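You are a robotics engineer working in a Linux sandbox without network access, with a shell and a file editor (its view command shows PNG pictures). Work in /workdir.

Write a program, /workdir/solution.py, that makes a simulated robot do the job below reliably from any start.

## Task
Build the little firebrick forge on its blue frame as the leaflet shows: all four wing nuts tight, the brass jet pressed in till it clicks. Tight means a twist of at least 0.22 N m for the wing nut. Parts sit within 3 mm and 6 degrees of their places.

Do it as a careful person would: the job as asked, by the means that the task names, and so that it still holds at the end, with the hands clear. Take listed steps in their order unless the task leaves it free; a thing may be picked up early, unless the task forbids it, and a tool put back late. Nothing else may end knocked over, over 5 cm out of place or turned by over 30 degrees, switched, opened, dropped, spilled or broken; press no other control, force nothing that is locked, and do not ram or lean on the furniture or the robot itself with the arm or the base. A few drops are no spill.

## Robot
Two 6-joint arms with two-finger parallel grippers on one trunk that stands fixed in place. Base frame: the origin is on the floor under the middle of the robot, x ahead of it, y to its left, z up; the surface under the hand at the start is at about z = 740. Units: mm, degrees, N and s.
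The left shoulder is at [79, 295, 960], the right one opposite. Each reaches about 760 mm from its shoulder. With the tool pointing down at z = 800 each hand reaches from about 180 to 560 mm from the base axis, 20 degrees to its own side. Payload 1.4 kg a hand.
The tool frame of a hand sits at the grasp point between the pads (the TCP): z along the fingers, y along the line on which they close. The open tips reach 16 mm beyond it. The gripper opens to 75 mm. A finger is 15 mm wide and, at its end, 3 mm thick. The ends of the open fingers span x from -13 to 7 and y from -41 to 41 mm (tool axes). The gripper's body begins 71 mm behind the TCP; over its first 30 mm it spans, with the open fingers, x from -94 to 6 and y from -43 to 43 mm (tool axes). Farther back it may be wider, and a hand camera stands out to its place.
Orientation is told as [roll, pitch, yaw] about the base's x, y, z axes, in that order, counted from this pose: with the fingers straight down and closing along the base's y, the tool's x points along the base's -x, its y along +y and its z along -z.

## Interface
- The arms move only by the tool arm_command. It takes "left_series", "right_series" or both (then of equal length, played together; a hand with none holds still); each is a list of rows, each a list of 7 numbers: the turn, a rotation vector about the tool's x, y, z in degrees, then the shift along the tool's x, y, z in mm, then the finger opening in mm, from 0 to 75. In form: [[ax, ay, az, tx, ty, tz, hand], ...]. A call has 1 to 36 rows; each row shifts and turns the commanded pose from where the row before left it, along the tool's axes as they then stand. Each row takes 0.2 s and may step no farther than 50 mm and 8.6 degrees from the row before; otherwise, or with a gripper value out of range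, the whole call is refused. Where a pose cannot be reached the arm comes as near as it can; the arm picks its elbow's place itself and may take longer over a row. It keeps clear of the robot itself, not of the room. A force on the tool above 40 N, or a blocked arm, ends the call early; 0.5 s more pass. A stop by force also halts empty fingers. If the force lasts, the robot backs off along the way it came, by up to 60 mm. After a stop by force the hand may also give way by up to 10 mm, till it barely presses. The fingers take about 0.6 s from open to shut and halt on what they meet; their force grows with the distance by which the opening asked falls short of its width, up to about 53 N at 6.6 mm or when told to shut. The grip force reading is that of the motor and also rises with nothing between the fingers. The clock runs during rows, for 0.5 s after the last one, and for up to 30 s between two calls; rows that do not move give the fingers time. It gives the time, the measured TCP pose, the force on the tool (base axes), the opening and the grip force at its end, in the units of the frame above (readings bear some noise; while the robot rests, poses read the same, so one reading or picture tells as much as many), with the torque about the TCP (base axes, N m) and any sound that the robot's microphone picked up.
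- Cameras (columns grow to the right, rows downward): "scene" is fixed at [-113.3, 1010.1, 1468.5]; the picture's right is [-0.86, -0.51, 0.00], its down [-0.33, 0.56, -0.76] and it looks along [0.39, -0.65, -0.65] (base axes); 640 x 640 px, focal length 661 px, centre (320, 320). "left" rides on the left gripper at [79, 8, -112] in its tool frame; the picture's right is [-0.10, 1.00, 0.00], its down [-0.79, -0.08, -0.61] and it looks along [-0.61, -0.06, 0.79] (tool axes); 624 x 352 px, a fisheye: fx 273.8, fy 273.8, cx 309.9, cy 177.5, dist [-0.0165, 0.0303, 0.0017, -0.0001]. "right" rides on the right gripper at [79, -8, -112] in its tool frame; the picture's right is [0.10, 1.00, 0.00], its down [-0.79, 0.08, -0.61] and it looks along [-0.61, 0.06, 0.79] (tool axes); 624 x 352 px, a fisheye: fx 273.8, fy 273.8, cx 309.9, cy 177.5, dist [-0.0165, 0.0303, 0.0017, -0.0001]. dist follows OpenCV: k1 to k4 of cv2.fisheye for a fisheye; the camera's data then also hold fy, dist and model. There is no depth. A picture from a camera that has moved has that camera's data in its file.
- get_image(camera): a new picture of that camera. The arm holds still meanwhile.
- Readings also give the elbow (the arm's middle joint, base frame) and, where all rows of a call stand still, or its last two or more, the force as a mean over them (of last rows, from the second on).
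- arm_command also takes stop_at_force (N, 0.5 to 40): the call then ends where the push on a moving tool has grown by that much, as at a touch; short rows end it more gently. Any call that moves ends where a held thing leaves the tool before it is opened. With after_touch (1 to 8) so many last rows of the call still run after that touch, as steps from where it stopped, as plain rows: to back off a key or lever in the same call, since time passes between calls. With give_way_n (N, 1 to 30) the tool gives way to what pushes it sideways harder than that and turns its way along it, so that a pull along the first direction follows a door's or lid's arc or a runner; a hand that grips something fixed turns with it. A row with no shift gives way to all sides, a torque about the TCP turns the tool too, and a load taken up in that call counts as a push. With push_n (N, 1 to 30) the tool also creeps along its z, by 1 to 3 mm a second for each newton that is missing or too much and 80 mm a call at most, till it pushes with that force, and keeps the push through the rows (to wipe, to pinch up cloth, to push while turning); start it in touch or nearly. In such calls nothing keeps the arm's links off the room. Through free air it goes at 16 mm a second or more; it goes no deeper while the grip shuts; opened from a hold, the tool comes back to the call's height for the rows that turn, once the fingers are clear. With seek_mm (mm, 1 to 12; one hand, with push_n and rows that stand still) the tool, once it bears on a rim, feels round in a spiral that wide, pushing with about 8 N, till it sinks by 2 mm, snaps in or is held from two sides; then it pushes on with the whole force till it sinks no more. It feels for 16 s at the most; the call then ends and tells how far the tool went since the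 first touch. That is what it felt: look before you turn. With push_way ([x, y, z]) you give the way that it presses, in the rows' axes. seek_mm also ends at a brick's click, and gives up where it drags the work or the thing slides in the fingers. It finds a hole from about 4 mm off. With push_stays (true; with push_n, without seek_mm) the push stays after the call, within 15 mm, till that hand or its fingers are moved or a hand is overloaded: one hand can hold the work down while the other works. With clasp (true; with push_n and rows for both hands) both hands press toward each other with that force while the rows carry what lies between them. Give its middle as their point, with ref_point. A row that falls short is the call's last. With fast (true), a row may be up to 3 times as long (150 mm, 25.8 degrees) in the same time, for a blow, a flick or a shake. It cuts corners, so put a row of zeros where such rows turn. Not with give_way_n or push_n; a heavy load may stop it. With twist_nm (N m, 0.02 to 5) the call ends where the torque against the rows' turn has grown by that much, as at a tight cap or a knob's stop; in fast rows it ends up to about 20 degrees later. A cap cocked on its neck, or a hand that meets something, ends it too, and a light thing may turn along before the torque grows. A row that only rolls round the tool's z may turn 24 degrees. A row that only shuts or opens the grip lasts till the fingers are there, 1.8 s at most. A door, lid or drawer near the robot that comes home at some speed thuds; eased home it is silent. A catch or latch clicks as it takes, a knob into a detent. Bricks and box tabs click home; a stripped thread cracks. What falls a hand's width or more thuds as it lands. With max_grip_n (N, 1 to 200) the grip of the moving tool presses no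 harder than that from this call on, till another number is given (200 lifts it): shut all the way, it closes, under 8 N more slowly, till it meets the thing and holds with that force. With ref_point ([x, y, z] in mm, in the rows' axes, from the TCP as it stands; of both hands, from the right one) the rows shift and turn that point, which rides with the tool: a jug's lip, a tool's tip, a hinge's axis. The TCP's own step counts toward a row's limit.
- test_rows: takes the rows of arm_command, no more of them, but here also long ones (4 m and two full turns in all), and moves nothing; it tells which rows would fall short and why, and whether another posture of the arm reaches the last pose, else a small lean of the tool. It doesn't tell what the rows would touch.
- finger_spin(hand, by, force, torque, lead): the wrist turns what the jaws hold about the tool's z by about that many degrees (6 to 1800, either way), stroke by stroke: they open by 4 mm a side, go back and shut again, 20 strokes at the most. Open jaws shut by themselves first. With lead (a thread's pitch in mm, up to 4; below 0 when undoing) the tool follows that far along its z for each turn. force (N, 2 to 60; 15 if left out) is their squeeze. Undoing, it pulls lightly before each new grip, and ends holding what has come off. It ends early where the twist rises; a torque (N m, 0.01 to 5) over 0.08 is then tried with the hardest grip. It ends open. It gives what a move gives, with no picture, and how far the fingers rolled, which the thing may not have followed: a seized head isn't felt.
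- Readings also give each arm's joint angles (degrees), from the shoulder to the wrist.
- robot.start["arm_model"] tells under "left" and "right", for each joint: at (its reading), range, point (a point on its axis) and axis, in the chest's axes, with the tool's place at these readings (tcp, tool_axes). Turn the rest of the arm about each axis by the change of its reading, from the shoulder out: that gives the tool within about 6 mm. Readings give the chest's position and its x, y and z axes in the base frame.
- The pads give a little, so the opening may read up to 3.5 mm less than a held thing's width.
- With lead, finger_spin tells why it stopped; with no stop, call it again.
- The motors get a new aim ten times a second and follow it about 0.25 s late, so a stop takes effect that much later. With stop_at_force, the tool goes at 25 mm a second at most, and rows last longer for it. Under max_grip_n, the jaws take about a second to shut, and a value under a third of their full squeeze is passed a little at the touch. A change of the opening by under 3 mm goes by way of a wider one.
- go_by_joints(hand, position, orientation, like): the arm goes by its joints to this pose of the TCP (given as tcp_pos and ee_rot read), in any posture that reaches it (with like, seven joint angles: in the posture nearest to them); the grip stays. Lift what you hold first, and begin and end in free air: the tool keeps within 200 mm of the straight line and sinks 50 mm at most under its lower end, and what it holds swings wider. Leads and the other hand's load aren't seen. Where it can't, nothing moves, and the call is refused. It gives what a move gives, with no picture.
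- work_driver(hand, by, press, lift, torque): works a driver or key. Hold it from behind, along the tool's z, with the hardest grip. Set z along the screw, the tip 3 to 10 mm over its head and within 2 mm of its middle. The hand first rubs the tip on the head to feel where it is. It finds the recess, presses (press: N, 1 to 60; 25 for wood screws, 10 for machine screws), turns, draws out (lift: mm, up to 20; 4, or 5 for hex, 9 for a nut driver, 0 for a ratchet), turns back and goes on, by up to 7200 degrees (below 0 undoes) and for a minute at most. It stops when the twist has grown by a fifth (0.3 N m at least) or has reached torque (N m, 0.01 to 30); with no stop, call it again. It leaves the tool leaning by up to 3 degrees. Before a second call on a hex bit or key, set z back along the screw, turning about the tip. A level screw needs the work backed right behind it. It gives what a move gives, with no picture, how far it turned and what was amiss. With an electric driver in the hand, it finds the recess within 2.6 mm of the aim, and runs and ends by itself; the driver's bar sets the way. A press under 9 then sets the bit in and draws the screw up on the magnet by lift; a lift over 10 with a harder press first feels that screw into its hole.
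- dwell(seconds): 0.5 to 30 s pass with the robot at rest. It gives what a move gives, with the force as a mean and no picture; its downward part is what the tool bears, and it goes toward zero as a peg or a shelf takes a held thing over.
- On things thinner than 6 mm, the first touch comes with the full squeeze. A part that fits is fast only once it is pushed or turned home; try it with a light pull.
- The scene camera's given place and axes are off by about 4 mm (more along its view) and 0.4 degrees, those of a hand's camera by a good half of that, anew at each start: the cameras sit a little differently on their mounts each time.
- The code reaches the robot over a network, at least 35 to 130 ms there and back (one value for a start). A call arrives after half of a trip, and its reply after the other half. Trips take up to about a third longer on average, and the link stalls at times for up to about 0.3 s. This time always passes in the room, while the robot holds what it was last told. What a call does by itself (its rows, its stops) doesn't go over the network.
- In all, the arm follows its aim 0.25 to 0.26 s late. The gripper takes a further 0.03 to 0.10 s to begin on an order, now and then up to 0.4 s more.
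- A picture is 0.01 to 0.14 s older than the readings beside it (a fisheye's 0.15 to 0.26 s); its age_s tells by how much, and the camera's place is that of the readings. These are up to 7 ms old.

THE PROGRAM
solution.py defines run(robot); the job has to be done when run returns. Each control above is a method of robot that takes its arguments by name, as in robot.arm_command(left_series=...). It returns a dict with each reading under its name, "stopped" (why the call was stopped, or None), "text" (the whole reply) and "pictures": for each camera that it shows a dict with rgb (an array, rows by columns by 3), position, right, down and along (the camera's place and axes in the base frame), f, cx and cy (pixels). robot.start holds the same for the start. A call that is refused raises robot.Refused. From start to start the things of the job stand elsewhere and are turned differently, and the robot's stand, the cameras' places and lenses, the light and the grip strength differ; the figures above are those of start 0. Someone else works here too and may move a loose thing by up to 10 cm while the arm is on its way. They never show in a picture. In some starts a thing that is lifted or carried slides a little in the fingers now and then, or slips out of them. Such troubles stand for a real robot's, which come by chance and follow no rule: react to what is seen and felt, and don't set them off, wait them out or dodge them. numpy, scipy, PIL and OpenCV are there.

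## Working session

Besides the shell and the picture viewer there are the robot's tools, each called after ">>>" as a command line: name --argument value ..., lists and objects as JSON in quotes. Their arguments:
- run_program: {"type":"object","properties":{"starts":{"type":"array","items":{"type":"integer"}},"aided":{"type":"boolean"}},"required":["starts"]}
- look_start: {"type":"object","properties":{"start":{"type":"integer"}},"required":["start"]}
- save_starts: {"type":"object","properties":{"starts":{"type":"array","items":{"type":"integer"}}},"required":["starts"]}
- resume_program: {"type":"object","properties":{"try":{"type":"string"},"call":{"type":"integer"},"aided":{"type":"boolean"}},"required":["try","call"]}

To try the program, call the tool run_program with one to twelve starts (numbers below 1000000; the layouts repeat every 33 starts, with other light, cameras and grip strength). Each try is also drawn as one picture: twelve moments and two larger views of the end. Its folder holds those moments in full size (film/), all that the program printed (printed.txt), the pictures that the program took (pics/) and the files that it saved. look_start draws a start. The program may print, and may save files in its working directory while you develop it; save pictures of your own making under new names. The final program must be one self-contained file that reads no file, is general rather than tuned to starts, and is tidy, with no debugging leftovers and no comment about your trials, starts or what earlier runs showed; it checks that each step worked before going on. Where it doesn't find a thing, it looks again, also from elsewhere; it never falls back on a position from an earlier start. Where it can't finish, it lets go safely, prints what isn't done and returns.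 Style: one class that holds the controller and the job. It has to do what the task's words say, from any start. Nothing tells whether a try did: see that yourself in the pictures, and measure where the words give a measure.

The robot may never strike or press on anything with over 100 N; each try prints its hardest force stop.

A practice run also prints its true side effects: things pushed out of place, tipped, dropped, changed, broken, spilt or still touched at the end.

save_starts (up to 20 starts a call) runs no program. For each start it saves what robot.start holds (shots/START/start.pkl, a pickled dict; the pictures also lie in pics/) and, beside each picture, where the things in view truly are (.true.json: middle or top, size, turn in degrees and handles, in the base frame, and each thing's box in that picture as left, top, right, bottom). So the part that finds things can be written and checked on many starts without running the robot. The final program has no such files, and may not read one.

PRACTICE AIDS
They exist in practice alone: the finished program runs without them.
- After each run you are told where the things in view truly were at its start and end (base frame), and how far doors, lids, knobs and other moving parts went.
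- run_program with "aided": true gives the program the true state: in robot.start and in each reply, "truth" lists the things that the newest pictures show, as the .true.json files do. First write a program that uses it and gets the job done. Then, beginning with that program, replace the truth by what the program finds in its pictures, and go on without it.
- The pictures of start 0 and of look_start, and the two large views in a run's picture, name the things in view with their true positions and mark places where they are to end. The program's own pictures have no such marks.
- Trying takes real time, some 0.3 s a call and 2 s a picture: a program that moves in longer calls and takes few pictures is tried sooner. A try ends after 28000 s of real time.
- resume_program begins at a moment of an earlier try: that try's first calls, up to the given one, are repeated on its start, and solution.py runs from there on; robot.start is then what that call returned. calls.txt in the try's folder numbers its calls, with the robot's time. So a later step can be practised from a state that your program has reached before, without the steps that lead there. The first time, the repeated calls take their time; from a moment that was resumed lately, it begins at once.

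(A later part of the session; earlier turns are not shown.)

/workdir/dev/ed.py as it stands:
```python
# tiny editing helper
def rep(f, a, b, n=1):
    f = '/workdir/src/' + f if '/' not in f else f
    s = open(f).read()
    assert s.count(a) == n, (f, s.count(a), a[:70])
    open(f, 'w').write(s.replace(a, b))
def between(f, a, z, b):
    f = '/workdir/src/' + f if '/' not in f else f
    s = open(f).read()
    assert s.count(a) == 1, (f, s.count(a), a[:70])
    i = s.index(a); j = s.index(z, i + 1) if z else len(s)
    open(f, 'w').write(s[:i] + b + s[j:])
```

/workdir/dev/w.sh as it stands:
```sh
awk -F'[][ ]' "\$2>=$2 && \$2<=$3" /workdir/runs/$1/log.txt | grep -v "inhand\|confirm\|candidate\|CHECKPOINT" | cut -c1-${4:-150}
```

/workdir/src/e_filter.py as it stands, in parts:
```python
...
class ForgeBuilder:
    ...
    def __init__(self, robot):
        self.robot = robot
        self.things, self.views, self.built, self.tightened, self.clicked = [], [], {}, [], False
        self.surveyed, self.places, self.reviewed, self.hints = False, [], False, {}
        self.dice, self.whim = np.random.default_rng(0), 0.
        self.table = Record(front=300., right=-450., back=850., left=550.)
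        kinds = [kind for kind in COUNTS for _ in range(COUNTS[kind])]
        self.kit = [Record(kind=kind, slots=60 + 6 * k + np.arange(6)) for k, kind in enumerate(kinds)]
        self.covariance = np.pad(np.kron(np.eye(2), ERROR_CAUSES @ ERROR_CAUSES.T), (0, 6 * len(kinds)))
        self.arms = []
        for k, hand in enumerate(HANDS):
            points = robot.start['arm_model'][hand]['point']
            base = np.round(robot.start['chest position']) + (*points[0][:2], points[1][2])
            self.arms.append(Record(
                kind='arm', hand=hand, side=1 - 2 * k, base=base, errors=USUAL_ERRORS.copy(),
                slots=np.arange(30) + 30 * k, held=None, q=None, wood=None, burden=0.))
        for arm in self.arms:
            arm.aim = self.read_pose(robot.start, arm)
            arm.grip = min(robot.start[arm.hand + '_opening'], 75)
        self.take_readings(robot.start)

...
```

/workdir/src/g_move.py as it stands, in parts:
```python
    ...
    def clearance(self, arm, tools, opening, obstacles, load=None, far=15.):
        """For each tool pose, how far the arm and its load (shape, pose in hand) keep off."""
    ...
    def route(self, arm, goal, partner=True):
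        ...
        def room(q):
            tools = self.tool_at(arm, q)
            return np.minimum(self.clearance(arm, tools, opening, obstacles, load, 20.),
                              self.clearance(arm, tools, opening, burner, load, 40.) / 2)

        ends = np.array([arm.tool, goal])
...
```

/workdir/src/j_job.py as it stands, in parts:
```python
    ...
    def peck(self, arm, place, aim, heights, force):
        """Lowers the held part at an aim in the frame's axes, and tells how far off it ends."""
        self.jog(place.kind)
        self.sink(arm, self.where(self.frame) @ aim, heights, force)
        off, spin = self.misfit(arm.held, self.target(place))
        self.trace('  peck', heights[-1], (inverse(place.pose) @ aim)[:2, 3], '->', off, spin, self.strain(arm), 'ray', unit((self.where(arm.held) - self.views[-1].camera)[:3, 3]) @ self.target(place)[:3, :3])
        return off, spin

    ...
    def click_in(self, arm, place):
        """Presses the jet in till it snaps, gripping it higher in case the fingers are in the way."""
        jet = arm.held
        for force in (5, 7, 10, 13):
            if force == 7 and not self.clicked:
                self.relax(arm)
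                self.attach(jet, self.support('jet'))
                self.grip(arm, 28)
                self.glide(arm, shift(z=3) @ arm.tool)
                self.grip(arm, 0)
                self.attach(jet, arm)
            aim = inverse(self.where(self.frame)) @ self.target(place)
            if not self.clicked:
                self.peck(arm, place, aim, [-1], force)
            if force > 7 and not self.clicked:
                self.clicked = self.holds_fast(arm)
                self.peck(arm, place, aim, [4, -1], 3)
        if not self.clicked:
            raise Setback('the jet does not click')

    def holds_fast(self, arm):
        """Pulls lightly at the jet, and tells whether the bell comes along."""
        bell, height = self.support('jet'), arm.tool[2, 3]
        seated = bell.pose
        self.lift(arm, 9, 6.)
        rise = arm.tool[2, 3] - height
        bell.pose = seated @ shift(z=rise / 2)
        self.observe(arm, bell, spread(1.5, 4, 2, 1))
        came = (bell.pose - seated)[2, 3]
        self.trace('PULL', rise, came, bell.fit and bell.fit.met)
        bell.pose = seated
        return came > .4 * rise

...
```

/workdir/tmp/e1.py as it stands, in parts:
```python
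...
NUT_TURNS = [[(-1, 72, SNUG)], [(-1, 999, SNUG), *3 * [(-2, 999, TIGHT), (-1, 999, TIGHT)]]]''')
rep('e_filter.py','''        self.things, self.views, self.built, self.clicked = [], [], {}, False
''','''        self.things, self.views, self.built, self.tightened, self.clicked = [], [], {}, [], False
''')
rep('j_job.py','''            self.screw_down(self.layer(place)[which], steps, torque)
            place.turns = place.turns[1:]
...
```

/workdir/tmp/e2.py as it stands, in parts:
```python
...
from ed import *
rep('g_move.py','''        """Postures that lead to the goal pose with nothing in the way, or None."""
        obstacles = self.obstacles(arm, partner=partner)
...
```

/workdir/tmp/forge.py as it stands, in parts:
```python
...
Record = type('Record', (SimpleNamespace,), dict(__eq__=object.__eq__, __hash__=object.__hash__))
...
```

```bash
cd /workdir && sh dev/w.sh 052_start212 1149 1190 230; python dev/tr.py 052_start212 '[1160,1163,1165,1167,1171,1173]' | cut -c1-600; cat dev/tr.py
```

```text
[1149 2046]   see frame 21 0.83 0.95 bored 50 0.89 0.98 bell 326 0.82 0.98 pipe 24 0.83 0.33 jet 117 0.82 0.67
[1151 2049]   see frame 22 0.76 0.97 bored 84 0.88 0.96 bell 291 0.79 1.00 pipe 50 0.82 0.37 jet 95 0.81 0.63 nozzle 80 0.84 0.82
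[1151 2049]   peck 9.80 [ 0.1 -1.5] -> [ 1.3 -1.9  3.5] [ 0.1  1.2 -0. ] [ 0.  -0.2 -0.1  0.3 -0.1 -0.1] ray [-0.7  0.5 -0.5]
[1152 2051] arm_command {'heard': 'snap'}
[1153 2051]   see frame 23 0.84 0.99 bored 90 0.86 0.95 bell 290 0.81 0.98 pipe 51 0.83 0.62 jet 74 0.77 0.47 nozzle 98 0.84 0.79
[1153 2051]   peck -2 [ 0.1 -1.5] -> [-2.   2.9 -0.6] [0.2 0.5 0. ] [ 0.1  2.   0.1  1.2 -0.2  0.2] ray [-0.7  0.5 -0.5]
[1155 2052]   see frame 23 0.80 0.97 bored 90 0.87 0.96 bell 288 0.81 0.99 pipe 51 0.82 0.53 jet 97 0.75 0.44 nozzle 99 0.83 0.79
[1155 2052]   peck -1 [ 1.2 -4.3] -> [-1.4  0.5 -0.6] [0.5 0.7 0. ] [ 0.2  1.3  1.4  1.8 -0.5 -0.1] ray [-0.7  0.5 -0.5]
[1161 2058]   see frame 22 0.78 0.99 bored 84 0.86 0.94 bell 295 0.79 0.98 pipe 52 0.78 0.43 jet 83 0.78 0.51 nozzle 77 0.81 0.82
[1161 2058]   peck -1 [ 0.6 -2.3] -> [ 0.  -2.3 -0.9] [-0.4  1.1  0. ] [-0.1  2.9  1.1  1.9 -0.7  0.2] ray [-0.7  0.5 -0.5]
[1163 2060]   see frame 22 0.75 0.98 bored 87 0.85 0.92 bell 292 0.79 0.99 pipe 51 0.83 0.57 jet 82 0.77 0.49 nozzle 76 0.81 0.81
[1163 2060]   peck -1 [-3.   0.9] -> [-0.9 -1.3 -0.5] [-0.2  0.6  0. ] [ 0.1  4.1  2.   1.8 -0.7  0.4] ray [-0.7  0.5 -0.5]
[1165 2062]   see frame 19 0.78 0.99 jet 81 0.78 0.48 bell 293 0.79 0.99
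[1165 2062] PULL 1.87 0.68 0.79
[1167 2064]   see frame 22 0.80 0.99 bored 83 0.87 0.96 bell 291 0.79 0.99 pipe 60 0.79 0.37 jet 80 0.79 0.49 nozzle 68 0.79 0.83
[1167 2064]   peck -1 [-3.   0.9] -> [-2.7 -0.2 -0.9] [-0.3  0.1  0. ] [ 0.1  1.1  0.6  0.6 -0.5  0. ] ray [-0.7  0.5 -0.5]
[1169 2066]   see frame 23 0.81 0.99 bored 82 0.87 0.96 bell 291 0.80 0.98 pipe 64 0.79 0.46 nozzle 52 0.84 0.85 jet 89 0.74 0.40
[1169 2066]   peck -1 [-1.8 -0.3] -> [-2.8  3.8 -1.5] [0.6 0.8 0. ] [-0.2  4.1  2.4  3.3 -0.6  0.2] ray [-0.7  0.5 -0.5]
[1171 2068]   see frame 21 0.80 0.98 jet 100 0.75 0.43 bell 292 0.79 0.99
[1171 2068] PULL 2.00 0.59 0.79
[1173 2070]   see frame 22 0.83 0.99 bored 78 0.86 0.97 bell 295 0.78 0.97 pipe 60 0.81 0.45 nozzle 51 0.85 0.86 jet 89 0.77 0.40
[1173 2070]   peck -1 [-1.8 -0.3] -> [-2.9 -0.7 -1.3] [0.6 0.6 0. ] [-0.1  1.2  0.   1.5 -0.2  0. ] ray [-0.7  0.5 -0.5]
[1173 2070] SETBACK part 19, jet the jet does not click
[1176 2072]   see frame 274 0.77 0.76
[1179 2075]   see frame 21 0.80 0.98 ~ bell! 323 0.24 0.60 ? jet 129 0.63 0.37
[1179 2075] BRING [413.4  22.6 988.5] [41.9 21.6 72.6 47.6  3.8  9.1]
[1180 2076]   excess [ 0.  -0.8 -0.2 -1.3 -0.  -0. ]
[1181 2077]   then [ 0.  -0.9 -0.2 -1.3 -0.  -0. ]
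[1182 2077]   see frame 20 0.82 0.95 bored 76 0.87 0.98 ~ bell! 318 0.22 0.61 pipe 68 0.76 0.26 ? jet 125 0.65 0.48 nozzle 37 0.77 0.89
[1184 2080]   see frame 21 0.85 0.99 bored 61 0.89 0.96 ~ bell! 322 0.21 0.50 pipe 36 0.90 0.64 jet 125 0.68 0.46
[1184 2080]   peck 9.80 [ 1.5 -3.2] -> [-1.3 -3.2 17.2] [1.4 1.7 0. ] [ 0.   1.   0.5  0.4 -0.3  0. ] ray [-0.7  0.5 -0.5]
[1186 2083]   see frame 21 0.84 0.97 bored 62 0.89 0.98 ~ bell! 322 0.19 0.51 pipe 50 0.88 0.41 jet 127 0.66 0.41 nozzle 12 0.88 0.97
[1186 2083]   peck 9.80 [ 1.7 -0.8] -> [-2.5 -2.1 17.4] [0.5 1.1 0. ] [-0.1  0.6  1.1  0.1 -0.3  0.3] ray [-0.7  0.5 -0.5]
[1188 2085]   see frame 20 0.80 0.99 bored 62 0.90 0.98 ~ bell! 323 0.22 0.51 pipe 46 0.91 0.62 jet 127 0.67 0.38 nozzle 12 0.89 0.97
[1188 2085]   peck 9.80 [ 3.8 -0.4] -> [-1.7 -0.2 17.1] [0.8 1.3 0. ] [-0.1  0.7  0.7  0.7 -0.3  0.2] ray [-0.7  0.5 -0.5]
[1190 2088]   see frame 21 0.83 0.98 bored 62 0.89 0.97 ~ bell! 322 0.21 0.50 pipe 49 0.90 0.53 jet 122 0.66 0.46 nozzle 12 0.87 0.94
[1190 2088]   peck 9.80 [5.  0.4] -> [-1.8 -1.4 17.7] [0.5 1.5 0. ] [-0.1  0.8  0.7  0.6 -0.7  0.2] ray [-0.7  0.5 -0.5]
1160 2058 [421.0, 21.0] -88.0 flat(0,-1,36;-1) flat(0,56,36;-1) flat(1,-55,36;-1) long(-56,0,80;0) long(57,0,80;0) short(0,64,80;0) bored(0,0,125;-1) flat(0,-56,125;-1) flat(1,56,125;-1) nozzle(0,-1,140;-67) bar(0,-55,146;-1) bar(1,55,146;0) nut(82,-55,159;10) pipe(0,0,185;34) bell(0,0,235;16)
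1163 2060 [421.0, 21.0] -88.0 flat(0,-1,36;-1) flat(0,56,36;-1) flat(1,-55,36;-1) long(-56,0,80;0) long(57,0,80;0) short(0,64,80;0) bored(0,0,125;-1) flat(0,-56,125;-1) flat(1,56,125;-1) nozzle(0,-1,140;-67) bar(0,-55,146;-1) bar(1,55,146;0) nut(82,-55,159;10) pipe(-1,0,185;34 T1) bell(-2,0,235;16 T1)
1165 2062 [421.0, 21.0] -88.0 flat(0,-1,36;-1) flat(0,56,36;-1) flat(1,-55,36;-1) long(-56,0,80;0) long(57,0,80;0) short(0,64,80;0) bored(0,0,125;-1) flat(0,-56,125;-1) flat(1,56,125;-1) nozzle(1,-1,140;-66) bar(0,-55,146;-1) bar(1,55,146;0) nut(82,-55,159;10) pipe(1,-3,186;34 T3) bell(1,-4,236;16 T3)
1167 2064 [421.0, 21.0] -88.0 flat(0,-1,36;-1) flat(0,56,36;-1) flat(1,-55,36;-1) long(-56,0,80;0) long(57,0,80;0) short(0,64,80;0) bored(0,0,125;-1) flat(0,-56,125;-1) flat(1,56,125;-1) nozzle(1,-1,140;-66) bar(0,-55,146;-1) bar(1,55,146;0) nut(82,-55,159;10) pipe(-1,-1,186;33 T2) bell(-2,0,235;16 T1)
1171 2068 [421.0, 21.0] -88.0 flat(0,-1,36;-1) flat(0,56,36;-1) flat(1,-55,36;-1) long(-56,0,80;0) long(57,0,80;0) short(0,64,80;0) bored(0,0,125;-1) flat(0,-56,125;-1) flat(1,56,125;-1) nozzle(1,-1,140;-66) bar(0,-55,146;-1) bar(1,55,146;0) nut(82,-55,159;10) pipe(1,-3,186;33 T3) bell(1,-4,236;16 T2)
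1173 2070 [421.0, 21.0] -88.0 flat(0,-1,36;-1) flat(0,56,36;-1) flat(1,-55,36;-1) long(-56,0,80;0) long(57,0,80;0) short(0,64,80;0) bored(0,0,125;-1) flat(0,-56,125;-1) flat(1,56,125;-1) nozzle(1,-1,140;-66) bar(0,-55,146;-1) bar(1,55,146;0) nut(82,-55,159;10) pipe(0,-1,185;33 T1) bell(-1,0,235;16 T1)
# tr.py RUN [step]: true places of built things in the frame's axes (aided runs)
import sys; sys.path.insert(0,'/workdir/dev')
from lib import *
def records(f):
    with open(f,'rb') as h:
        while True:
            try: yield pickle.load(h)
            except EOFError: return
def inframe(L):
    fr=[t for t in L if t['name']=='forge frame']
    if not fr: return None
    F=inverse(shift(*fr[0]['centre'][:2],740)@turn('z',fr[0]['yaw'])); o=[]
    for t in L:
        c=t.get('centre')
        if c is None or t is fr[0]: continue
        p=apply(F,np.array(c,float))
        if abs(p[0])<100 and abs(p[1])<100 and p[2]>25: o.append((round(p[2]),t['name'].split()[0 if 'brick' in t['name'] else 1],round(p[0]),round(p[1]),round(wrap(t['yaw']-fr[0]['yaw'],180)),t.get('tilt')))
    return fr[0]['centre'][:2],fr[0]['yaw'],sorted(o)
if __name__=='__main__':
    R=[r for r in records(f'/workdir/runs/{sys.argv[1]}/truth.pkl')]
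    want=eval(sys.argv[2]) if len(sys.argv)>2 else [R[-1][0]]
    for w in want:
        for n,t,L in R:
            r=n>=w and inframe(L)
            if r: print(n,round(t),r[0],r[1],' '.join('%s(%d,%d,%d;%d%s)'%(k,x,y,z,a,'' if not ti else ' T%d'%ti) for z,k,x,y,a,ti in r[2])); break
```

```bash
cd /workdir && cat src/i_handle.py
```

```text
    # ------------------------------------------------------------ picking up and putting down

    def check_grip(self, arm):
        thing = arm.held
        if thing and arm.opening < thing.hold.least:
            arm.held = None
            self.attach(thing, None)
            self.lose(thing)
            raise Setback(f'the {thing.kind} is not in the hand')

    def check_place(self, arm, thing, pose):
        """Makes sure that a thing is at about this pose, unless the robot's trunk hides it."""
        seen = self.observe(arm, thing)
        in_view = pose[0, 3] > 240 or not self.whim and thing.fit and thing.fit.count > 40
        if in_view and not seen or norm((self.where(thing) - pose)[:3, 3]) > 10:
            thing.misses += 2
            if not seen:
                self.distrust(thing)
            raise Setback(f'the {thing.kind} is not where it was')

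    def pick(self, arm, thing, tool, opening):
        """Takes a thing, with the hand at the tool pose, and lifts it."""
        hold = thing.hold = self.hold_for(thing)
        grasp = inverse(self.where(thing)) @ tool
        self.trace('PICK', thing.kind, arm.hand, tool[:3, 3], 'tilt %.0f' % (180 - lean(tool)), apply(grasp, FINGERTIP), self.posture(arm, tool)[0])
        arm.grip = min(opening, 75)
        self.reach(arm, shift(*hold.rise * self.upward(thing)) @ tool)
        self.check_place(arm, thing, tool @ inverse(grasp))
        above = shift(*(hold.rise - 4) * self.upward(thing))
        self.settle(arm, above @ self.where(thing) @ grasp, 2.5, height=6, twist=3)
        self.glide(arm, shift(z=1) @ self.where(thing) @ grasp)
        if SHAPES[thing.kind].radius < 50 or thing.kind == 'bar':
            self.observe(arm, thing, NUDGE)
        if self.settle(arm, self.where(thing) @ grasp, 1 + SHAPES[thing.kind].radius / 50) > 7:
            self.distrust(thing)
            raise Setback(f'the hand does not get down to the {thing.kind}')
        if SHAPES[thing.kind].radius < 46:
            self.grip(arm, 0, max_grip_n=10)
        self.grip(arm, 0, max_grip_n=200)
        self.trace('  grip', arm.opening)
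        if arm.opening > (40 if opening == HOLDS['nut'].wide else hold.most):
            self.distrust(thing)
            raise Setback(f'the fingers have caught the {thing.kind} badly')
        self.attach(thing, arm)
        arm.held = thing
        self.check_grip(arm)
        self.square_up(thing, arm.opening)
        self.lift(arm, hold.rise)
        self.inspect(arm, SLIP / 4)

    def distrust(self, thing):
        """Doubts the place of a thing that a hand has fumbled; if that goes on, gives it up."""
        thing.doubt += SHOVE
        if self.whim and norm((self.where(thing) - self.where(self.frame))[:2, 3]) > 110:
            self.lose(thing)

    def square_up(self, thing, opening):
        """Allows for the closing fingers having centred a thing and turned it their way."""
        pose, pad = thing.pose, shift(*FINGERTIP)
        spin = np.cross(pose[:3, 2], pose[:3, 2] * (1, 0, 1))
        if thing.kind == 'nut':
            slant = wrap(np.degrees(np.arctan2(pose[1, 0], pose[1, 1])), 180)
            most = 2.4 * max(opening, 9) - 20 if opening < 34 else 90
            pose = pose @ turn('z', np.clip(slant, -most, most) - slant)
        elif SHAPES[thing.kind].period:
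            across = pose[:3, np.abs(pose[1, :3]).argmax()]
            spin = np.arcsin(np.cross(across, EY)) * np.sign(across[1])
        pose = pad @ motion(np.r_[0, 0, 0, spin]) @ inverse(pad) @ pose
        thing.pose = shift(y=-apply(pose, SHAPES[thing.kind].centre)[1]) @ pose

    def inspect(self, arm, doubt=SLIP / 16):
        """Checks that the hand still holds its thing, and sees how."""
        self.check_grip(arm)
        before = arm.held.pose  # dev
        self.observe(arm, arm.held, doubt)
        self.trace('  inhand', step_between(before, arm.held.pose) / (1, 1, 1, DEG, DEG, DEG))

    def aligned(self, thing, target):
        """The target pose, turned as the thing's symmetry allows to be nearest to the thing."""
        yaw = heading(inverse(target) @ self.where(thing))
        if thing.kind == 'nut' or not SHAPES[thing.kind].period:
            return target @ turn('z', yaw)
        return target @ turn('z', yaw - wrap(yaw, 180))

    def misfit(self, thing, target):
        """How far a thing is off the target, in mm and degrees, in the target's axes."""
        goal = self.aligned(thing, target)
        step = step_between(goal, self.where(thing)).reshape(2, 3) @ (inverse(target) @ goal)[:3, :3].T
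        return step[0], step[1] / DEG

    def tool_for(self, arm, target, up=0.):
        return shift(z=up) @ self.aligned(arm.held, target) @ inverse(arm.held.pose)

    def landing(self, arm, target, way):
        """The best tool pose to put the held thing at the target by this way, or None."""
        tools = alike(arm.held.kind, target) @ inverse(arm.held.pose)
        merit = self.merits(arm, tools, way, arm.opening + 4,
                            self.obstacles(arm, partner=False), -1.5, -1)
        return tools[merit.argmax()] if merit.max() > -np.inf else None

    def bring(self, arm, target, way):
        """Carries the held thing to the top of a way that leads down to the target."""
        tool = self.landing(arm, target, way)
        if tool is None:
            raise Setback(f'the {arm.held.kind} sits badly in the hand')
        self.trace('BRING', target[:3, 3], self.posture(arm, tool)[0])
        self.reach(arm, way[-1] @ tool)
        self.inspect(arm, SLIP / 4)

    def hover(self, arm, target, up, within, height=1.3):
        """Holds the thing that far above the target."""
        goal, form = self.tool_for(arm, target, up), SHAPES[arm.held.kind]
        if norm(step_between(arm.tool, goal) * (1, 1, 1, 100, 100, 100)) > 7:
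            self.glide(arm, goal)
        self.settle(arm, goal, within, arm.held.pose[:3, 3], height, within / form.high[0] / DEG)

    def sink(self, arm, target, heights, force):
        """Takes the thing to these heights above the target in turn, and presses it down."""
        poses = [arm.tool] + [self.tool_for(arm, target, up) for up in heights]
        rows = [row for start, goal in zip(poses, poses[1:])
                for row in self.straight_rows(arm, goal, 9., start=start)]
        press = self.thrust(arm, self.where(arm.held)[:3, 3], -force * EZ)
        self.play({arm: [*rows, rows[-1] + press / 2, rows[-1] + press]})
        self.inspect(arm)

    def release(self, arm, parent=None):
        """Lets the held thing go where it stands and draws the hand clear of it."""
        thing, hold, obstacles = arm.held, HOLDS[arm.held.kind], self.obstacles(arm)
        room = {slack: self.clearance(arm, hold.way @ arm.tool, arm.opening + slack, obstacles,
                                      far=4.).min() for slack in (4.5, 8, 12, 16)}
        slack = max(slack for slack in room if room[slack] > room[4.5] - .5)
        if slack < 8 or thing.kind not in BRICKS:
            self.relax(arm)
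        self.attach(thing, parent)
        arm.held = None
        self.grip(arm, arm.opening + slack)
        if abs(arm.tool[2, 1]) > .5:
            self.lift(arm, 30, 6., -arm.tool[:3, 2])
        self.lift(arm, hold.rise, 10.)
        thing.doubt = spread(1.5, 1, 1.5, 1.5)
        self.trace('  released', arm.opening)

    def set_down(self, arm, spot):
        thing = arm.held
        self.bring(arm, spot, course(25 * EZ))
        self.hover(arm, spot, 4, 3, 2.5)
        self.sink(arm, spot, [-1.5], 1.5)
        self.release(arm)
        self.observe(arm)
        self.level(thing, TABLE_Z)
        if lean(spot) > 1 or thing.fit and thing.fit.met < .6:
            self.lose(thing)
            self.search(thing.kind)

    def put_aside(self, arm, *chosen, reserved=()):
        """Sets the held thing down at the chosen spot, or else at a free one, upright if it can."""
        thing = arm.held
        hanging = [resting(thing.kind, turn('y', -tilt) @ DOWN @ thing.pose) for tilt in (15, 45)]
        free = (self.free_spots(thing, stance, [arm], reserved)
                for stance in (np.eye(4), *hanging, shift(z=12) @ hanging[0]))
        for spot in itertools.chain(chosen, *(itertools.islice(spots, 150) for spots in free)):
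            if self.landing(arm, spot, course(25 * EZ)) is not None:
                return self.set_down(arm, spot)
        raise Setback(f'no room to put the {thing.kind} down')

    def let_down(self, arm):
        """Lowers the held thing onto whatever is under it, and lets it go."""
        poses, load = shift(z=-np.arange(0, 400, 3)) @ arm.tool, (SHAPES[arm.held.kind], arm.held.pose)
        room = self.clearance(arm, poses, arm.opening, self.obstacles(arm), load)
        self.glide(arm, poses[((room < 0) | (self.posture(arm, poses)[1] < 0))[1:].argmax()])
        self.release(arm)

    def empty_hands(self):
        for arm in self.arms:
            if arm.held:
                self.put_aside(arm)

    def level(self, thing, z):
        """Takes in that a thing stands flat at this height, unless it is seen not to."""
        pose = self.where(thing)
        if lean(pose) < 6 and abs(pose[2, 3] - z) < 4.5:
            step = step_between(pose, shift(*pose[:2, 3], z) @ turn('z', heading(pose)))
            information = np.diag([0, 0, 25, 1e6, 1e6, 0])
            self.unsettle(thing, spread(.1 + abs(step[2]), 3, 3, lean(pose) / 2))
            self.learn(self.gain(thing), information, information @ step)
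            self.sight(self.views[-1], thing)

    def rake(self, thing, stroke):
        """Pushes a part along by that stroke with the shut fingers. Tells whether it could."""
        form, pose, ahead = SHAPES[thing.kind], self.where(thing), unit(stroke)
        points, across, plans = apply(pose, form.hull), np.cross(EZ, ahead), []
        side, cant, yaw, tilt = np.mgrid[-.18:.19:.09, -40:42:4, 0:360:45, -48:49:12].reshape(4, -1)
        middle = apply(pose, form.centre) + (3.5 - np.ptp(points[:, 2]) / 4) * EZ
        tips = (middle + np.outer(side * np.ptp(points @ across), across)
                - np.arange(form.radius + 14, 0, -1)[:, None, None] * ahead)
        tips = tips[(distance(form.solids, apply(inverse(pose), tips)) < 12).argmax(0), range(len(side))]
        starts, ends = (shift(*(tips + part * stroke).T) @ turn('z', np.arctan2(*ahead[1::-1]) / DEG)
                        @ turn('y', cant * (1 - .4 * part)) @ turn('x', tilt) @ turn('z', yaw)
                        @ DOWN @ shift(*-FINGERTIP) for part in (0, 1))
        up = (points[:, 2].max() - middle[2] + 12) * EZ
        way = course(up, up + 24 * (ahead + EZ))
        for arm in self.arms:
            others = self.obstacles(arm, [thing], False)
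            merit = (self.merits(arm, starts, way, 0, [*others, (form, pose)]) - np.abs(cant) / 8
                     + self.merits(arm, ends, course(up), 0, others) - 25 * np.abs(side))
            plans.append((merit.max(), arm, starts[merit.argmax()], ends[merit.argmax()]))
        merit, arm, tool, end = max(plans, key=lambda plan: plan[0])
        self.trace('RAKE', thing.kind, pose[:2, 3], stroke, arm.hand, merit, 'tilt %.0f' % (180 - lean(tool)), self.posture(arm, tool)[0])
        if merit == -np.inf:
            return False
        arm.grip = 0
        self.reach(arm, way[-1] @ tool)
        self.check_place(arm, thing, pose)
        self.glide(arm, shift(*up) @ tool)
        self.glide(arm, tool)
        self.settle(arm, tool, 3)
        rows = self.straight_rows(arm, end, 7.)
        push = self.thrust(arm, apply(tool, FINGERTIP), form.weight * (.8 * ahead - .4 * EZ))
        self.play({arm: rows + push})
        drawn = max((apply(arm.tool, FINGERTIP) - apply(tool, FINGERTIP)) @ ahead - 6, 0)
        self.put(thing, shift(*drawn * ahead) @ pose, 2 * SHOVE)
        self.lift(arm, 30)
        self.trace('  raked', drawn)
        self.check_place(arm, thing, self.where(thing))
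        self.trace('  now', self.where(thing)[:2, 3])
        return True

    def draw_off_trunk(self, bar, reserved):
        """Rakes a bar that lies close along the trunk away from it."""
        pose = self.where(bar)
        room = [(SHAPES['bar'], shift(x - pose[0, 3]) @ pose) for x in (224, 244, 264)]
        for other in self.touching(room, bar):
            if self.where(other)[0, 3] > pose[0, 3]:
                self.park(other, [*room, *reserved], alone=True)
        self.rake(bar, (244 - pose[0, 3]) * EX)

    def dislodge(self, thing):
        """Rakes a part that has fallen where it cannot be gripped into the open, if it can."""
        self.attach(thing, None)
        form, pose, frame = SHAPES[thing.kind], thing.pose, self.where(self.frame)
        bay = np.array([400, 280 * np.sign(pose[1, 3] - frame[1, 3])])
        strokes = [length * (frame @ turn('z', yaw))[:3, 0] * (1, 1, 0)
                   for length in (45, 85, 130) for yaw in np.arange(0, 360, 22.5)]
        others = self.obstacles(self.arms[0], [thing], False)[2:]
        for stroke in sorted(strokes, key=lambda s: 1.2 * norm(s) + norm(pose[:2, 3] + s[:2] - bay)):
            path = shift(*np.outer(stroke, np.linspace(0, 1, 7))) @ pose
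            room = np.min([gaps(form, path, *other, 3.) for other in others], 0)
            thing.pose = path[-1]
            free = (room.min() > min(room[0], 0) - 3 and self.table_margin(path[-1, :3, 3]) > 40
                    and self.graspable(thing))
            thing.pose = pose
            if free and self.rake(thing, stroke):
                return True
        return False

    def park(self, thing, reserved=(), wanted=None, alone=False):
        """Moves a thing to a free spot, if it can; wanted tells each arm's holds to be allowed.

        A fallen thing is turned toward upright on the way. Unless it is to be moved alone, what
        keeps the hands off it is moved first.
        """
        if self.by_the_trunk(thing):
            self.draw_off_trunk(thing, reserved)
        hold, usual = self.hold_for(thing), HOLDS[thing.kind]
        wanted = wanted or dict.fromkeys(self.arms, (usual.merits > -2) | (hold is not usual))
        forge = [(FORGE, pose) for form, pose in reserved if form is SITE][-1:]
        searches = [(self.pickups, hold.width + 14), (self.askew, hold.wide)][:1 + (hold is usual)]
        for stance, (search, opening) in itertools.product(hold.goals, searches):
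            found = {arm: search(arm, thing) for arm in self.arms}
            for arm in sorted(self.arms, key=lambda arm: -(found[arm][0] + hold.merits).max()):
                merit, tools = found[arm]
                merit[merit < (-30 if alone else -999)] = -np.inf
                taker = arm if wanted[arm].any() else self.other(arm)
                for spot in itertools.islice(self.free_spots(thing, stance, {arm, taker}, reserved),
                                             (24 if hold is usual else 60) * int(merit.max() > -np.inf)):
                    total = merit + hold.merits + self.options(
                        arm, hold, spot @ hold.headings, hold.way, 14 if hold is usual else 6,
                        [thing], merit > -np.inf)[0]
                    if total.max() == -np.inf:
                        continue
                    after = spot if thing.kind == 'jet' else spot @ inverse(stance)
                    if (self.rightable(arm, thing, spot) if stance is hold.goals[-1] is not hold.goals[0]
                            else self.options(taker, usual, after @ usual.headings, usual.way, 20,
                                              [thing], wanted[taker], forge)[0].max() > -np.inf):
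                        self.trace('PARK', thing.kind, spot[:2, 3], total.max(), lean(self.where(thing)), '->', lean(spot))
                        self.pick(arm, thing, tools[total.argmax()], opening)
                        self.put_aside(arm, spot, reserved=reserved)
                        return True
        return not alone and self.free_up(thing, reserved) and self.park(thing, reserved, wanted, True)

    def free_up(self, thing, reserved):
        """Parks what is in the way of the best hold on a thing. Tells whether anything was moved."""
        hold, movable = self.hold_for(thing), set(self.loose()) - set(self.of_kind('pipe'))
        plans = [((merit + hold.merits).max(), arm, tools[(merit + hold.merits).argmax()])
                 for arm in self.arms for merit, tools in (self.pickups(arm, thing, but=movable),
                                                           self.askew(arm, thing, movable))]
        merit, arm, tool = max(plans, key=lambda plan: plan[0])
        return merit > -np.inf and self.clear(hold.way @ tool, hold.wide, thing, reserved)

    def clear(self, tools, opening, but, reserved=()):
        """Parks what a hand would touch at these poses. Tells whether anything was moved."""
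        room = [body for tool in tools
                for body in [*self.hand_bodies(tool, opening), (CAMERA_ARM, tool)]]
        return any([self.park(other, [*room, *reserved], alone=True)
                    for other in self.touching(room, but) if other.kind != 'pipe'])

    def loose(self, *kinds):
        """The parts, of these kinds or of all, that are not built in."""
        return [thing for thing in self.of_kind(*kinds or HOLDS) if thing not in self.built]

    def plan_fetch(self, kind, target, way, but=()):
        """The best merit, arm, part and tool pose for a place, and the holds that suit the place."""
        hold, plans, wanted = HOLDS[kind], [(-np.inf, None, None, None)], {}
        astray = [part for part in self.loose(kind) if norm((self.where(part) - target)[:3, 3]) < 40]
        for arm in self.arms:
            there = hold.merits + self.options(arm, hold, alike(kind, target), way, 4,
                                               [*but, *astray])[0]
            if kind == 'nut' and self.whim < 2:     # seen from the side, its distance is in doubt
                there[hold.tilts > 40] = -np.inf
            wanted[arm] = there > -np.inf
            for thing in astray or self.loose(kind):
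                if self.hold_for(thing) is hold or kind == 'jet':
                    merit, tools = self.pickups(arm, thing, wanted[arm], but, hold=hold)
                    merit += there + self.whim * self.dice.normal(size=len(merit))
                    plans.append((merit.max(), arm, thing, tools[merit.argmax()]))
        return *max(plans, key=lambda plan: plan[0]), wanted

    def make_way(self, kind, target, way, wanted):
        """Moves a part that cannot be fetched as it lies, or else what hinders the hand at its place."""
        parts = sorted(self.loose(kind), key=lambda thing: self.where(thing)[0, 3])
        if np.any([*wanted.values()]) and any(self.park(part, wanted=wanted) for part in parts):
            return True
        hold = HOLDS[kind]
        merit, _, part, tool, _ = self.plan_fetch(kind, target, way, self.loose())
        if merit > -np.inf:
            there = way[:, None] @ alike(kind, target) @ inverse(self.where(part)) @ tool
            if self.clear([*hold.way @ tool, *there.reshape(-1, 4, 4)], hold.width + 14, part):
                return True
        return any(self.dislodge(part) for part in parts)

    def fetch(self, kind, target, way):
        """Gets a loose part of this kind into a hand that can put it at the target."""
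        for arm in self.arms:
            if arm.held and arm.held.kind == kind:
                return arm
        self.empty_hands()
        room = [(SHAPES[kind], pose) for pose in way @ target]
        for other in self.touching(room, margin=12):
            if other.kind not in (kind, 'pipe') and self.top(other) > target[2, 3]:
                self.park(other, room)
        for _ in range(7):
            merit, arm, thing, tool, wanted = self.plan_fetch(kind, target, way)
            self.trace('FETCH', kind, merit, [int(wanted[arm].sum()) for arm in self.arms])
            if merit > -np.inf:
                self.pick(arm, thing, tool, HOLDS[kind].width + 14)
                return arm
            if not self.make_way(kind, target, way, wanted):
                break
        raise Setback(f'no way to bring a {kind} to its place')
```

```bash
cd /workdir && python - <<'E'
import sys; sys.path.insert(0,'dev')
from ed import *
rep('j_job.py',"""            if force > 7 and not self.clicked:
                self.clicked = self.holds_fast(arm)
                self.peck(arm, place, aim, [4, -1], 3)
        if not self.clicked:
""","""        if not self.clicked:
            self.clicked = self.holds_fast(arm)
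            self.peck(arm, place, aim, [4, -1], 3)
        if not self.clicked:
""")
rep('j_job.py','''"""Pulls lightly at the jet, and tells whether the bell comes along."""''','''"""Pulls lightly at the jet, and tells whether the bell comes along or holds it back."""''')
rep('j_job.py',"return came > .4 * rise","return came > .4 * rise or rise < 5")
rep('g_move.py',"""            return np.minimum(self.clearance(arm, tools, opening, obstacles, load, 20.),
                              self.clearance(arm, tools, opening, burner, load, 40.) / 2)
""","""            return np.minimum(self.clearance(arm, tools, opening, obstacles, load, 20.),
                              self.clearance(arm, tools, opening, burner, load, 40.) / 2).clip(-8)
""")
rep('e_filter.py',"""        self.table = Record(front=300., right=-450., back=850., left=550.)
""","""        self.table = Record(front=300., back=850., left=550.,
                            right=min(-450., robot.start['right_tcp_pos'][1] - 70))
""")
E
grep "DONE\|END\|PUT" runs/052_start232/log.txt | cut -c1-150; python dev/tr.py 052_start232 '[250,280,300,330,360,400,450,500,600,700,800,900,1000,1100,1150]' | sed 's/flat([^)]*,36;[^)]*)//g' | cut -c1-260
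```

```text
[147 240] PUT flat [-0.4 -0.4  0.1] [-0.5 -0.7  0.4] 0.89
[147 240] DONE flat [-0.6 -0.2 -0. ]
[163 270] PUT flat [-0.7 -2.7 -0.2] [ 0.1 -0.6  0.1] 0.91
[163 270] DONE flat [ -1.  -13.2  -0. ]
[183 304] PUT flat [-0.3 -1.6  0. ] [ 0.1 -0.7  0.1] 0.89
[288 405] DONE flat [ 0.1 -0.1  1.1]
[306 436] PUT long [ 1.7 -0.5 -0. ] [-0.3 -1.1  0. ] 0.86
[315 449] DONE long [-0.3  0.3  0.6]
[333 479] PUT long [ 1.  -0.1  0.3] [-0.1 -1.   0.1] 0.84
[341 491] DONE long [-0.7  0.6  0.6]
[372 540] PUT short [-0.3 -0.2  0. ] [-0.3  1.5 -0.1] 0.82
[372 540] DONE short [-0.4 -0.   0. ]
[392 572] PUT flat [ 0.7 -0.2  0.2] [ 0.  -0.6  0.3] 0.83
[392 572] DONE flat [ 0.6 -0.2  0. ]
[409 598] PUT bored [0.5 1.2 1.1] [-0.  -0.4 -0.1] 0.86
[437 622] DONE bored [-0.1 -0.4  0.4]
[453 651] PUT flat [ 0.9 -0.2  0. ] [ 0.4 -0.5 -0. ] 0.88
[500 696] DONE flat [-1.3  0.6  0.5]
[525 732] PUT bar [ 1.  -1.1  2. ] [-0.6  0.1  0. ] 0.84
[525 732] DONE bar [0. 0. 0.]
[551 769] PUT bar [-2.   0.8  1.9] [0.4 0.1 0.2] 0.83
[551 769] DONE bar [0. 0. 0.]
[575 803] PUT nut [ 0.8 -1.4  2.3] [-0.8 -0.3  0. ] 0.80
[615 906] DONE nut [ 0.3 -0.1 -2.3]
[638 937] PUT nut [ 1.2 -0.6  1.4] [-0.1 -0.4  0. ] 0.81
[791 1338] DONE nut [-0.   0.2 -6.6]
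[812 1366] PUT nut [ 0.7 -1.9  2.8] [-2.  -1.2 -0. ] 0.81
[851 1476] DONE nut [-0.5 -0.2 -2.8]
[869 1503] PUT nut [ 1.4 -0.4  1.8] [-0.7 -1.7 -0. ] 0.80
[1023 1903] DONE nut [-0.4 -0.2 -6.7]
[1046 1935] PUT nozzle [ 0.1 -0.1 -0.3] [ 0.9  0.5 -0. ] 0.71
[1046 1935] DONE nozzle [ 0.3 -1.   0.6]
[1070 1969] PUT pipe [ 1.3 -1.3 -0.9] [-1.1 -1.   0. ] 0.80
[1070 1969] DONE pipe [ 1.1 -1.4  0.9]
[1091 1999] PUT bell [0.7 0.5 0.6] [ 0.4 -0.2  0. ] 0.76
[1091 1999] DONE bell [ 0.9 -1.2  0.9]
[1125 2042] PUT jet [-0.2  1.3 -0.8] [ 1.2 -0.   0. ] 0.80
[1125 2042] DONE jet [ 0.9 -2.2  1.4]
[1158 2086] END flat [-0.2  0.   0.6] 0.40 0
[1158 2086] END flat [-0.4 -1.2  0.8] 0.16 0
[1158 2086] END flat [0.6 0.2 0.6] 0.34 0
[1158 2086] END long [1.1 0.6 0.7] 0.13 0
[1158 2086] END long [0.1 2.7 0.4] 0.29 0
[1158 2086] END short [0.4 1.9 0.1] 0.13 0
[1158 2086] END flat [ 0.4 -0.   0.5] 0.69 0
[1158 2086] END bored [-0.7 -0.7  0.6] 0.56 0
[1158 2086] END flat [-0.2 -0.   0.4] 0.24 0
[1158 2086] END bar [0.3 0.4 0.4] 0.59 0
[1158 2086] END bar [0.3 0.  0.8] 0.04 0
[1158 2086] END nut [-0.1  0.  -6.6] 0.96 0
[1158 2086] END nut [ 0.1  0.3 -6.7] 0.08 0
[1158 2086] END nut [-0.5  0.3 -7.1] 0.27 0
[1158 2086] END nut [-0.5 -0.2 -7. ] 0.62 0
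[1158 2086] END nozzle [-0.1 -1.8  1.2] 0.27 0
[1158 2086] END pipe [-3.2  0.6  0.3] 5.50 0
[1158 2086] END bell [-0.7 -1.   1.2] 0.45 0
[1158 2086] END jet [-0.1 -1.1  1.2] 0.66 0
250 370 [423.0, -12.0] -91.0   
280 397 [423.0, -12.0] -91.0   
300 429 [423.0, -12.0] -91.0    long(58,-1,84;0 T1)
330 475 [423.0, -12.0] -91.0    long(57,1,80;0) long(-56,1,81;0 T1)
360 524 [423.0, -12.0] -91.0    long(-56,3,80;-2) long(57,1,80;0) short(1,62,80;1)
400 584 [423.0, -12.0] -91.0    long(-56,3,80;-2) long(57,1,80;0) short(1,63,80;0) flat(1,55,125;0)
450 648 [423.0, -12.0] -91.0    long(-56,3,80;-2) long(57,1,80;0) short(1,63,80;0) bored(0,0,125;-1) flat(0,-69,125;0) flat(0,56,125;0)
500 696 [423.0, -12.0] -91.0    long(-56,3,80;-2) long(57,1,80;0) short(1,64,80;0) bored(0,0,125;-1) flat(0,-56,125;-1) flat(0,56,125;0)
600 864 [423.0, -12.0] -91.0    long(-56,3,80;-2) long(57,1,80;0) short(1,63,80;0) bored(0,0,125;-1) flat(0,-56,125;-1) flat(1,56,125;0) bar(-1,-54,146;0) bar(-1,54,146;0)
700 1128 [423.0, -12.0] -91.0    long(-55,3,80;-2) long(57,1,80;0) short(1,63,80;0) bored(0,0,125;-1) flat(0,-56,125;-1) flat(1,56,125;0) bar(-1,-54,146;0) bar(1,55,146;-1) nut(-81,56,159;87)
800 1351 [423.0, -12.0] -91.0    long(-55,3,80;-2) long(57,1,80;0) short(1,63,80;0) bored(0,0,125;-1) flat(0,-56,125;-1) flat(1,56,125;0) bar(-1,-54,146;0) bar(1,55,146;-1) nut(-81,56,159;-77)
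900 1591 [423.0, -12.0] -91.0    long(-55,3,80;-2) long(57,1,80;0) short(1,63,80;0) bored(0,0,125;-1) flat(0,-56,125;-2) flat(1,56,125;0) bar(1,-55,146;-1) bar(1,55,146;-1) nut(-81,56,159;-76)
1000 1867 [423.0, -12.0] -91.0    long(-55,3,80;-2) long(57,1,80;0) short(1,63,80;0) bored(0,0,125;-1) flat(0,-56,125;-2) flat(1,56,125;0) bar(1,-55,146;-1) bar(1,55,146;-1) nut(-81,56,159;-76)
1100 2013 [423.0, -12.0] -91.0   long(-55,3,80;-2) long(57,1,80;0) short(1,63,80;0) bored(0,-1,125;-1) flat(0,-56,125;-2) flat(1,56,125;0) nozzle(1,-2,140;-75) bar(1,-55,146;-1) bar(1,55,146;-1) nut(-81,56,159;-76) nut(82,-56,159;85) pipe(1,-1,185;31) bell(1,-
1150 2076 [423.0, -12.0] -91.0    long(-55,3,80;-2) long(57,1,80;0) short(1,63,80;0) bored(0,-1,125;-1) flat(0,-56,125;-2) flat(1,56,125;0) nozzle(1,-2,140;-75) bar(1,-55,146;-1) bar(1,55,146;-1) nut(-81,56,159;-76) pipe(1,-1,185;32) bell(1,-1,235;13)
```

```bash
cd /workdir && sh dev/w.sh 052_start232 341 372 170 | grep -v " see "; for r in runs/05[012]_start*; do echo $r $(grep "END long\|END short" $r/log.txt | sed 's/.*END \(.\)[a-z]* \[\(.*\)\].*/\1(\2)/') pecks $(awk '/held short/{f=1} /PUT short/{f=0} f&&/peck/{n++} END{print n}' $r/log.txt); done; grep -n "def places" -A34 src/c_parts.py
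```

```text
[341 491]   row [-0.7  0.6]
[341 491] DONE long [-0.7  0.6  0.6]
[341 491] FETCH short 23.84 [15, 19]
[341 491] PICK short right [ 393.5 -494.2  793. ] tilt 28 [ 1.8  0.  38.6] [-25.8  26.3 120.6   8.4 -16.6 -28.7]
[344 498]   settle 1 [-1.1 -0.2 -1.1] 0.35
[348 501]   settle 2 [-0.8 -0.4  1. ] 0.01
[349 502]   grip 37.40
[351 504] BRING [484.3 -16.8 791.4] [30.7 50.8 63.9 49.7 22.9 57.9]
[355 514]   peck 54 [ 0. -0.] -> [ 0.9 -3.2 48.1] [-0.5 -0.2  0.1] [ 0.   0.5 -0.7  0.6 -0.3 -0. ] ray [-0.7 -0.1 -0.7]
[357 517]   peck -2 [-0.2  0.6] -> [-0.2 -2.1 -0.1] [-0.4  0.4  0.4] [-0.1  2.   1.1 -0.8 -0.8 -0.2] ray [-0.7 -0.1 -0.7]
[359 521]   peck 54 [-0.8  2.1] -> [ 1.8 -0.3 47.2] [-0.5 -1.1 -0.3] [ 0.   0.5 -1.   0.8 -0.2  0.1] ray [-0.7 -0.  -0.7]
[361 524]   peck -2 [-0.5  0.7] -> [-0.8 -1.9 -0. ] [-0.3  0.9  0.5] [ 0.1  2.4  0.1  0.  -0.5  0.1] ray [-0.7 -0.1 -0.7]
[363 529]   peck 54 [-1.7  1.8] -> [-2.1  1.  57.6] [0.2 0.4 0.2] [-0.   1.2  0.1  0.  -0.5 -0. ] ray [-0.7 -0.  -0.7]
[365 531]   peck 54 [-0.2  1.8] -> [-1.6  0.1 57.3] [0.2 0.4 0.2] [-0.1  1.2 -0.2  0.2 -0.5  0. ] ray [-0.7 -0.  -0.7]
[367 534]   peck 54 [0.1 1.5] -> [ 0.7 -0.8 50. ] [-0.4 -0.2  0.1] [-0.   0.4 -0.1  0.2 -0.2 -0.1] ray [-0.7 -0.1 -0.7]
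[369 537]   peck -2 [-0.   0.6] -> [-0.1  0.   0. ] [ 0.1  0.7 -0.6] [ 0.   2.2  0.5  0.1 -0.7  0.1] ray [-0.7 -0.  -0.7]
[371 540]   released 53.40
[372 540] PUT short [-0.3 -0.2  0. ] [-0.3  1.5 -0.1] 0.82
[372 540] DONE short [-0.4 -0.   0. ]
[372 540] FETCH flat 23.95 [78, 87]
[372 540] PICK flat left [590.4 155.6 773.4] tilt 28 [ 1.8 -0.  18.6] [-16.6  58.1  68.   26.9  10.9  22.2]
runs/050_start191 l( 1.3 -0.6 0.1) l(-0.8 -1.4 0.5) s( 0.5 -0.7 -0.1) pecks 2
runs/050_start195 l(-0. -1.2 0. ) l(-1. -0.2 0.1) s(1.1 0.6 0.2) pecks 4
runs/050_start196 l( 0.6 -1. 0.4) l( 0.1 -2.1 0.1) s(-0.6 -1.1 -0.1) pecks 5
runs/050_start198 l(-0.3 -1.4 0.4) l(-0.6 -0.3 0.2) s(-0. -1.1 0.3) pecks 4
runs/050_start203 l(-1.1 1.4 0.1) l(1.5 0.9 0.5) s(-0.6 0.4 0.1) pecks 2
runs/050_start205 pecks 12
runs/051_start173 l(1.1 0.9 0.6) l(-0.7 -1.4 0.3) s(-0.5 0.6 -0.2) pecks 7
runs/051_start177 l(-0.4 -0.9 0.7) l(-0.9 -0.1 0.8) s(-1.2 0.5 0.4) pecks 4
runs/051_start178 l(-0.4 1.3 0.4) l( 0.4 -0. 0.3) s(-0.8 -1.1 -0.1) pecks 5
runs/051_start180 l( 0.6 -0.5 0.7) l(-0.2 -1.2 0.6) s(-1.2 1.3 -0.4) pecks 3
runs/051_start182 l(0.7 0.1 0.4) l( 0.6 -0.4 0.4) s( 1.9 -0.6 0.3) pecks 3
runs/051_start183 l(-1. -0.3 0.3) l(-0.7 0.2 0.1) s( 0.9 -1.1 0.1) pecks 11
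runs/051_start186 l(0.6 0.9 0.3) l(0.6 0.1 0.3) s(-0.6 0.4 -0.5) pecks 6
runs/051_start187 l(-1.7 0.6 1.2) l(-0.7 -0.1 0.6) s(-1.9 -0.1 0.7) pecks 2
runs/051_start188 l(-0.7 -0.4 0.6) l(0.7 0. 0.7) s(0.5 0.6 0. ) pecks 5
runs/051_start189 l(0.4 0.7 0.6) l( 0.2 -1.2 0.2) s(-1.8 0.3 -0.3) pecks 3
runs/051_start200 l(-0.4 -0.4 0.5) l(-0.2 -0.6 0.1) s(-1.5 -0.2 -0.3) pecks 3
runs/051_start202 l( 0.7 -0.6 0.2) l(-1.2 -1.8 0.3) s(0.3 0.7 0.1) pecks 3
runs/052_start209 l( 1.4 -0.2 0.6) l(-0.5 0.2 0.6) s(1.3 0.5 0.6) pecks 18
runs/052_start212 l( 0.3 -0.4 0.4) l(-0.5 -0.3 0.5) s( 0.3 0.5 -0.3) pecks 4
runs/052_start218 pecks
runs/052_start223 l( 1. -1.8 0.1) l( 1.1 -0.9 -0. ) s(-0.9 0.2 -0.4) pecks 2
runs/052_start224 l(-0.9 -0. 0.1) l(-0.6 -1.1 0.5) s(-0.3 -0.1 0.3) pecks 4
runs/052_start225 l(0.5 0.2 0.5) l(-0. 0.4 0.3) s(0.3 0.2 0.3) pecks 3
runs/052_start226 l(-0.4 -0.6 0.4) l(0.1 0.6 0.3) s(-0.2 0.2 0. ) pecks 3
runs/052_start227 l(-0.6 0.1 0.5) l(-0.4 0.1 0.6) s(-2.3 -0.7 -0.4) pecks 2
runs/052_start230 l( 0.5 -0.2 0.3) l( 0.1 -0.9 0.4) s(-0.7 0.3 -0.3) pecks 5
runs/052_start232 l(1.1 0.6 0.7) l(0.1 2.7 0.4) s(0.4 1.9 0.1) pecks 8
runs/052_start234 l(-0.8 -1.3 0.4) l(-0. -0.1 0.3) s( 0.7 -0. -0.3) pecks 6
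runs/052_start238 l( 0.5 -0.4 0.2) l( 0.6 -0.9 0.2) s(-0.1 -0.7 -0.2) pecks 4
84:def places(far):
85-    """The places in the leaflet's order; far is the side of the frame that is away from the robot."""
86-    return [place('flat', 0, 55, 20, 7, (0, -4, 13), (0, -42, 15)),
87-            place('flat', 0, 0, 20, 7, (0, -3, 14), (0, -3, 42), gap=-11),
88-            place('flat', 0, -55.5, 20, 7, (0, -3, 14), (0, -13, 42), gap=-11),
89-            place('long', 56.4, 0, 52, 0, (0, 0, 7), (-16, 0, 16)),
90-            place('long', -56.4, 0, 52, 0, (0, 0, 7), (16, 0, 16), (20, 0, 66)),
91-            place('short', 0, 63.5, 52, 57),
92-            place('flat', 0, 55.5 * far, 109, 0, (0, 0, 9), (0, -41 * far, 14)),
93-            place('bored', 0, 0, 109, 0, (0, 0, 9), (0, 0, 42), gap=-14 * far),
94-            place('flat', 0, -55.5 * far, 109, 0, (0, 0, 9), (0, -27 * far, 14), gap=-14 * far),
95-            place('bar', 0, 55 * far, 141, 23), place('bar', 0, -55 * far, 141, 23),
96-            *[place('nut', x, y, 157.5, 5.9, turns=NUT_TURNS[x < 0]) for x, y in STUDS],
97-            place('nozzle', 0, 0, 117.3, 23.7), place('pipe', 0, 0, 143, 20),
98-            place('bell', 0, 0, 210, 18), place('jet', 0, 0, 247.3, 12.8)]
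99-
100-
101-BRICKS = ('flat', 'bored', 'long', 'short')
102-SNUG, TIGHT = .32, .5     # N m, with a margin for the joints' friction
103-# A bar that is clamped at one end only tips up, so its first nut is just started, and the two are
104-# tightened by turns till they give no more. Each turn: which nut, counted from the last, the most
105-# steps, and the torque.
106-NUT_TURNS = [[(-1, 72, SNUG)], [(-1, 999, SNUG), *3 * [(-2, 999, TIGHT), (-1, 999, TIGHT)]]]
107-RESTS_ON = {'nozzle': 'bored', 'pipe': 'nozzle', 'bell': 'pipe', 'jet': 'bell'}
108-FORGE = shape(('blue', cuboid(200, 180, 170) + lathe((25, 170), (25, 290))), spacing=3.)
109-SITE = shape(('blue', cuboid(200, 180, 170) + block((-78, 78), (-122, -90), (27, 100))), spacing=3.)
110-
111-# Sections of a finger in the tool's axes: z, far x, near x, inner y, outer y.
112-FINGER = np.array([(-64, -94, 8, 2.8, 26), (-53, -94, 8, 2.8, 26), (-35.3, -54, 7.3, 2.8, 16.8),
113-                   (-12.3, -30.3, 6.8, .7, 7.7), (.7, -18, 6.5, -.1, 5.5), (16.5, -4.9, 6.2, 0, 2.9)])
114-
115-
116-def finger(side):
117-    cuts = FINGER * (1, 1, 1, side, side)
118-    solids = [block(a[1:3], a[3:], (a[0], b[0]), top=(b[1:3], b[3:]))[0]
```

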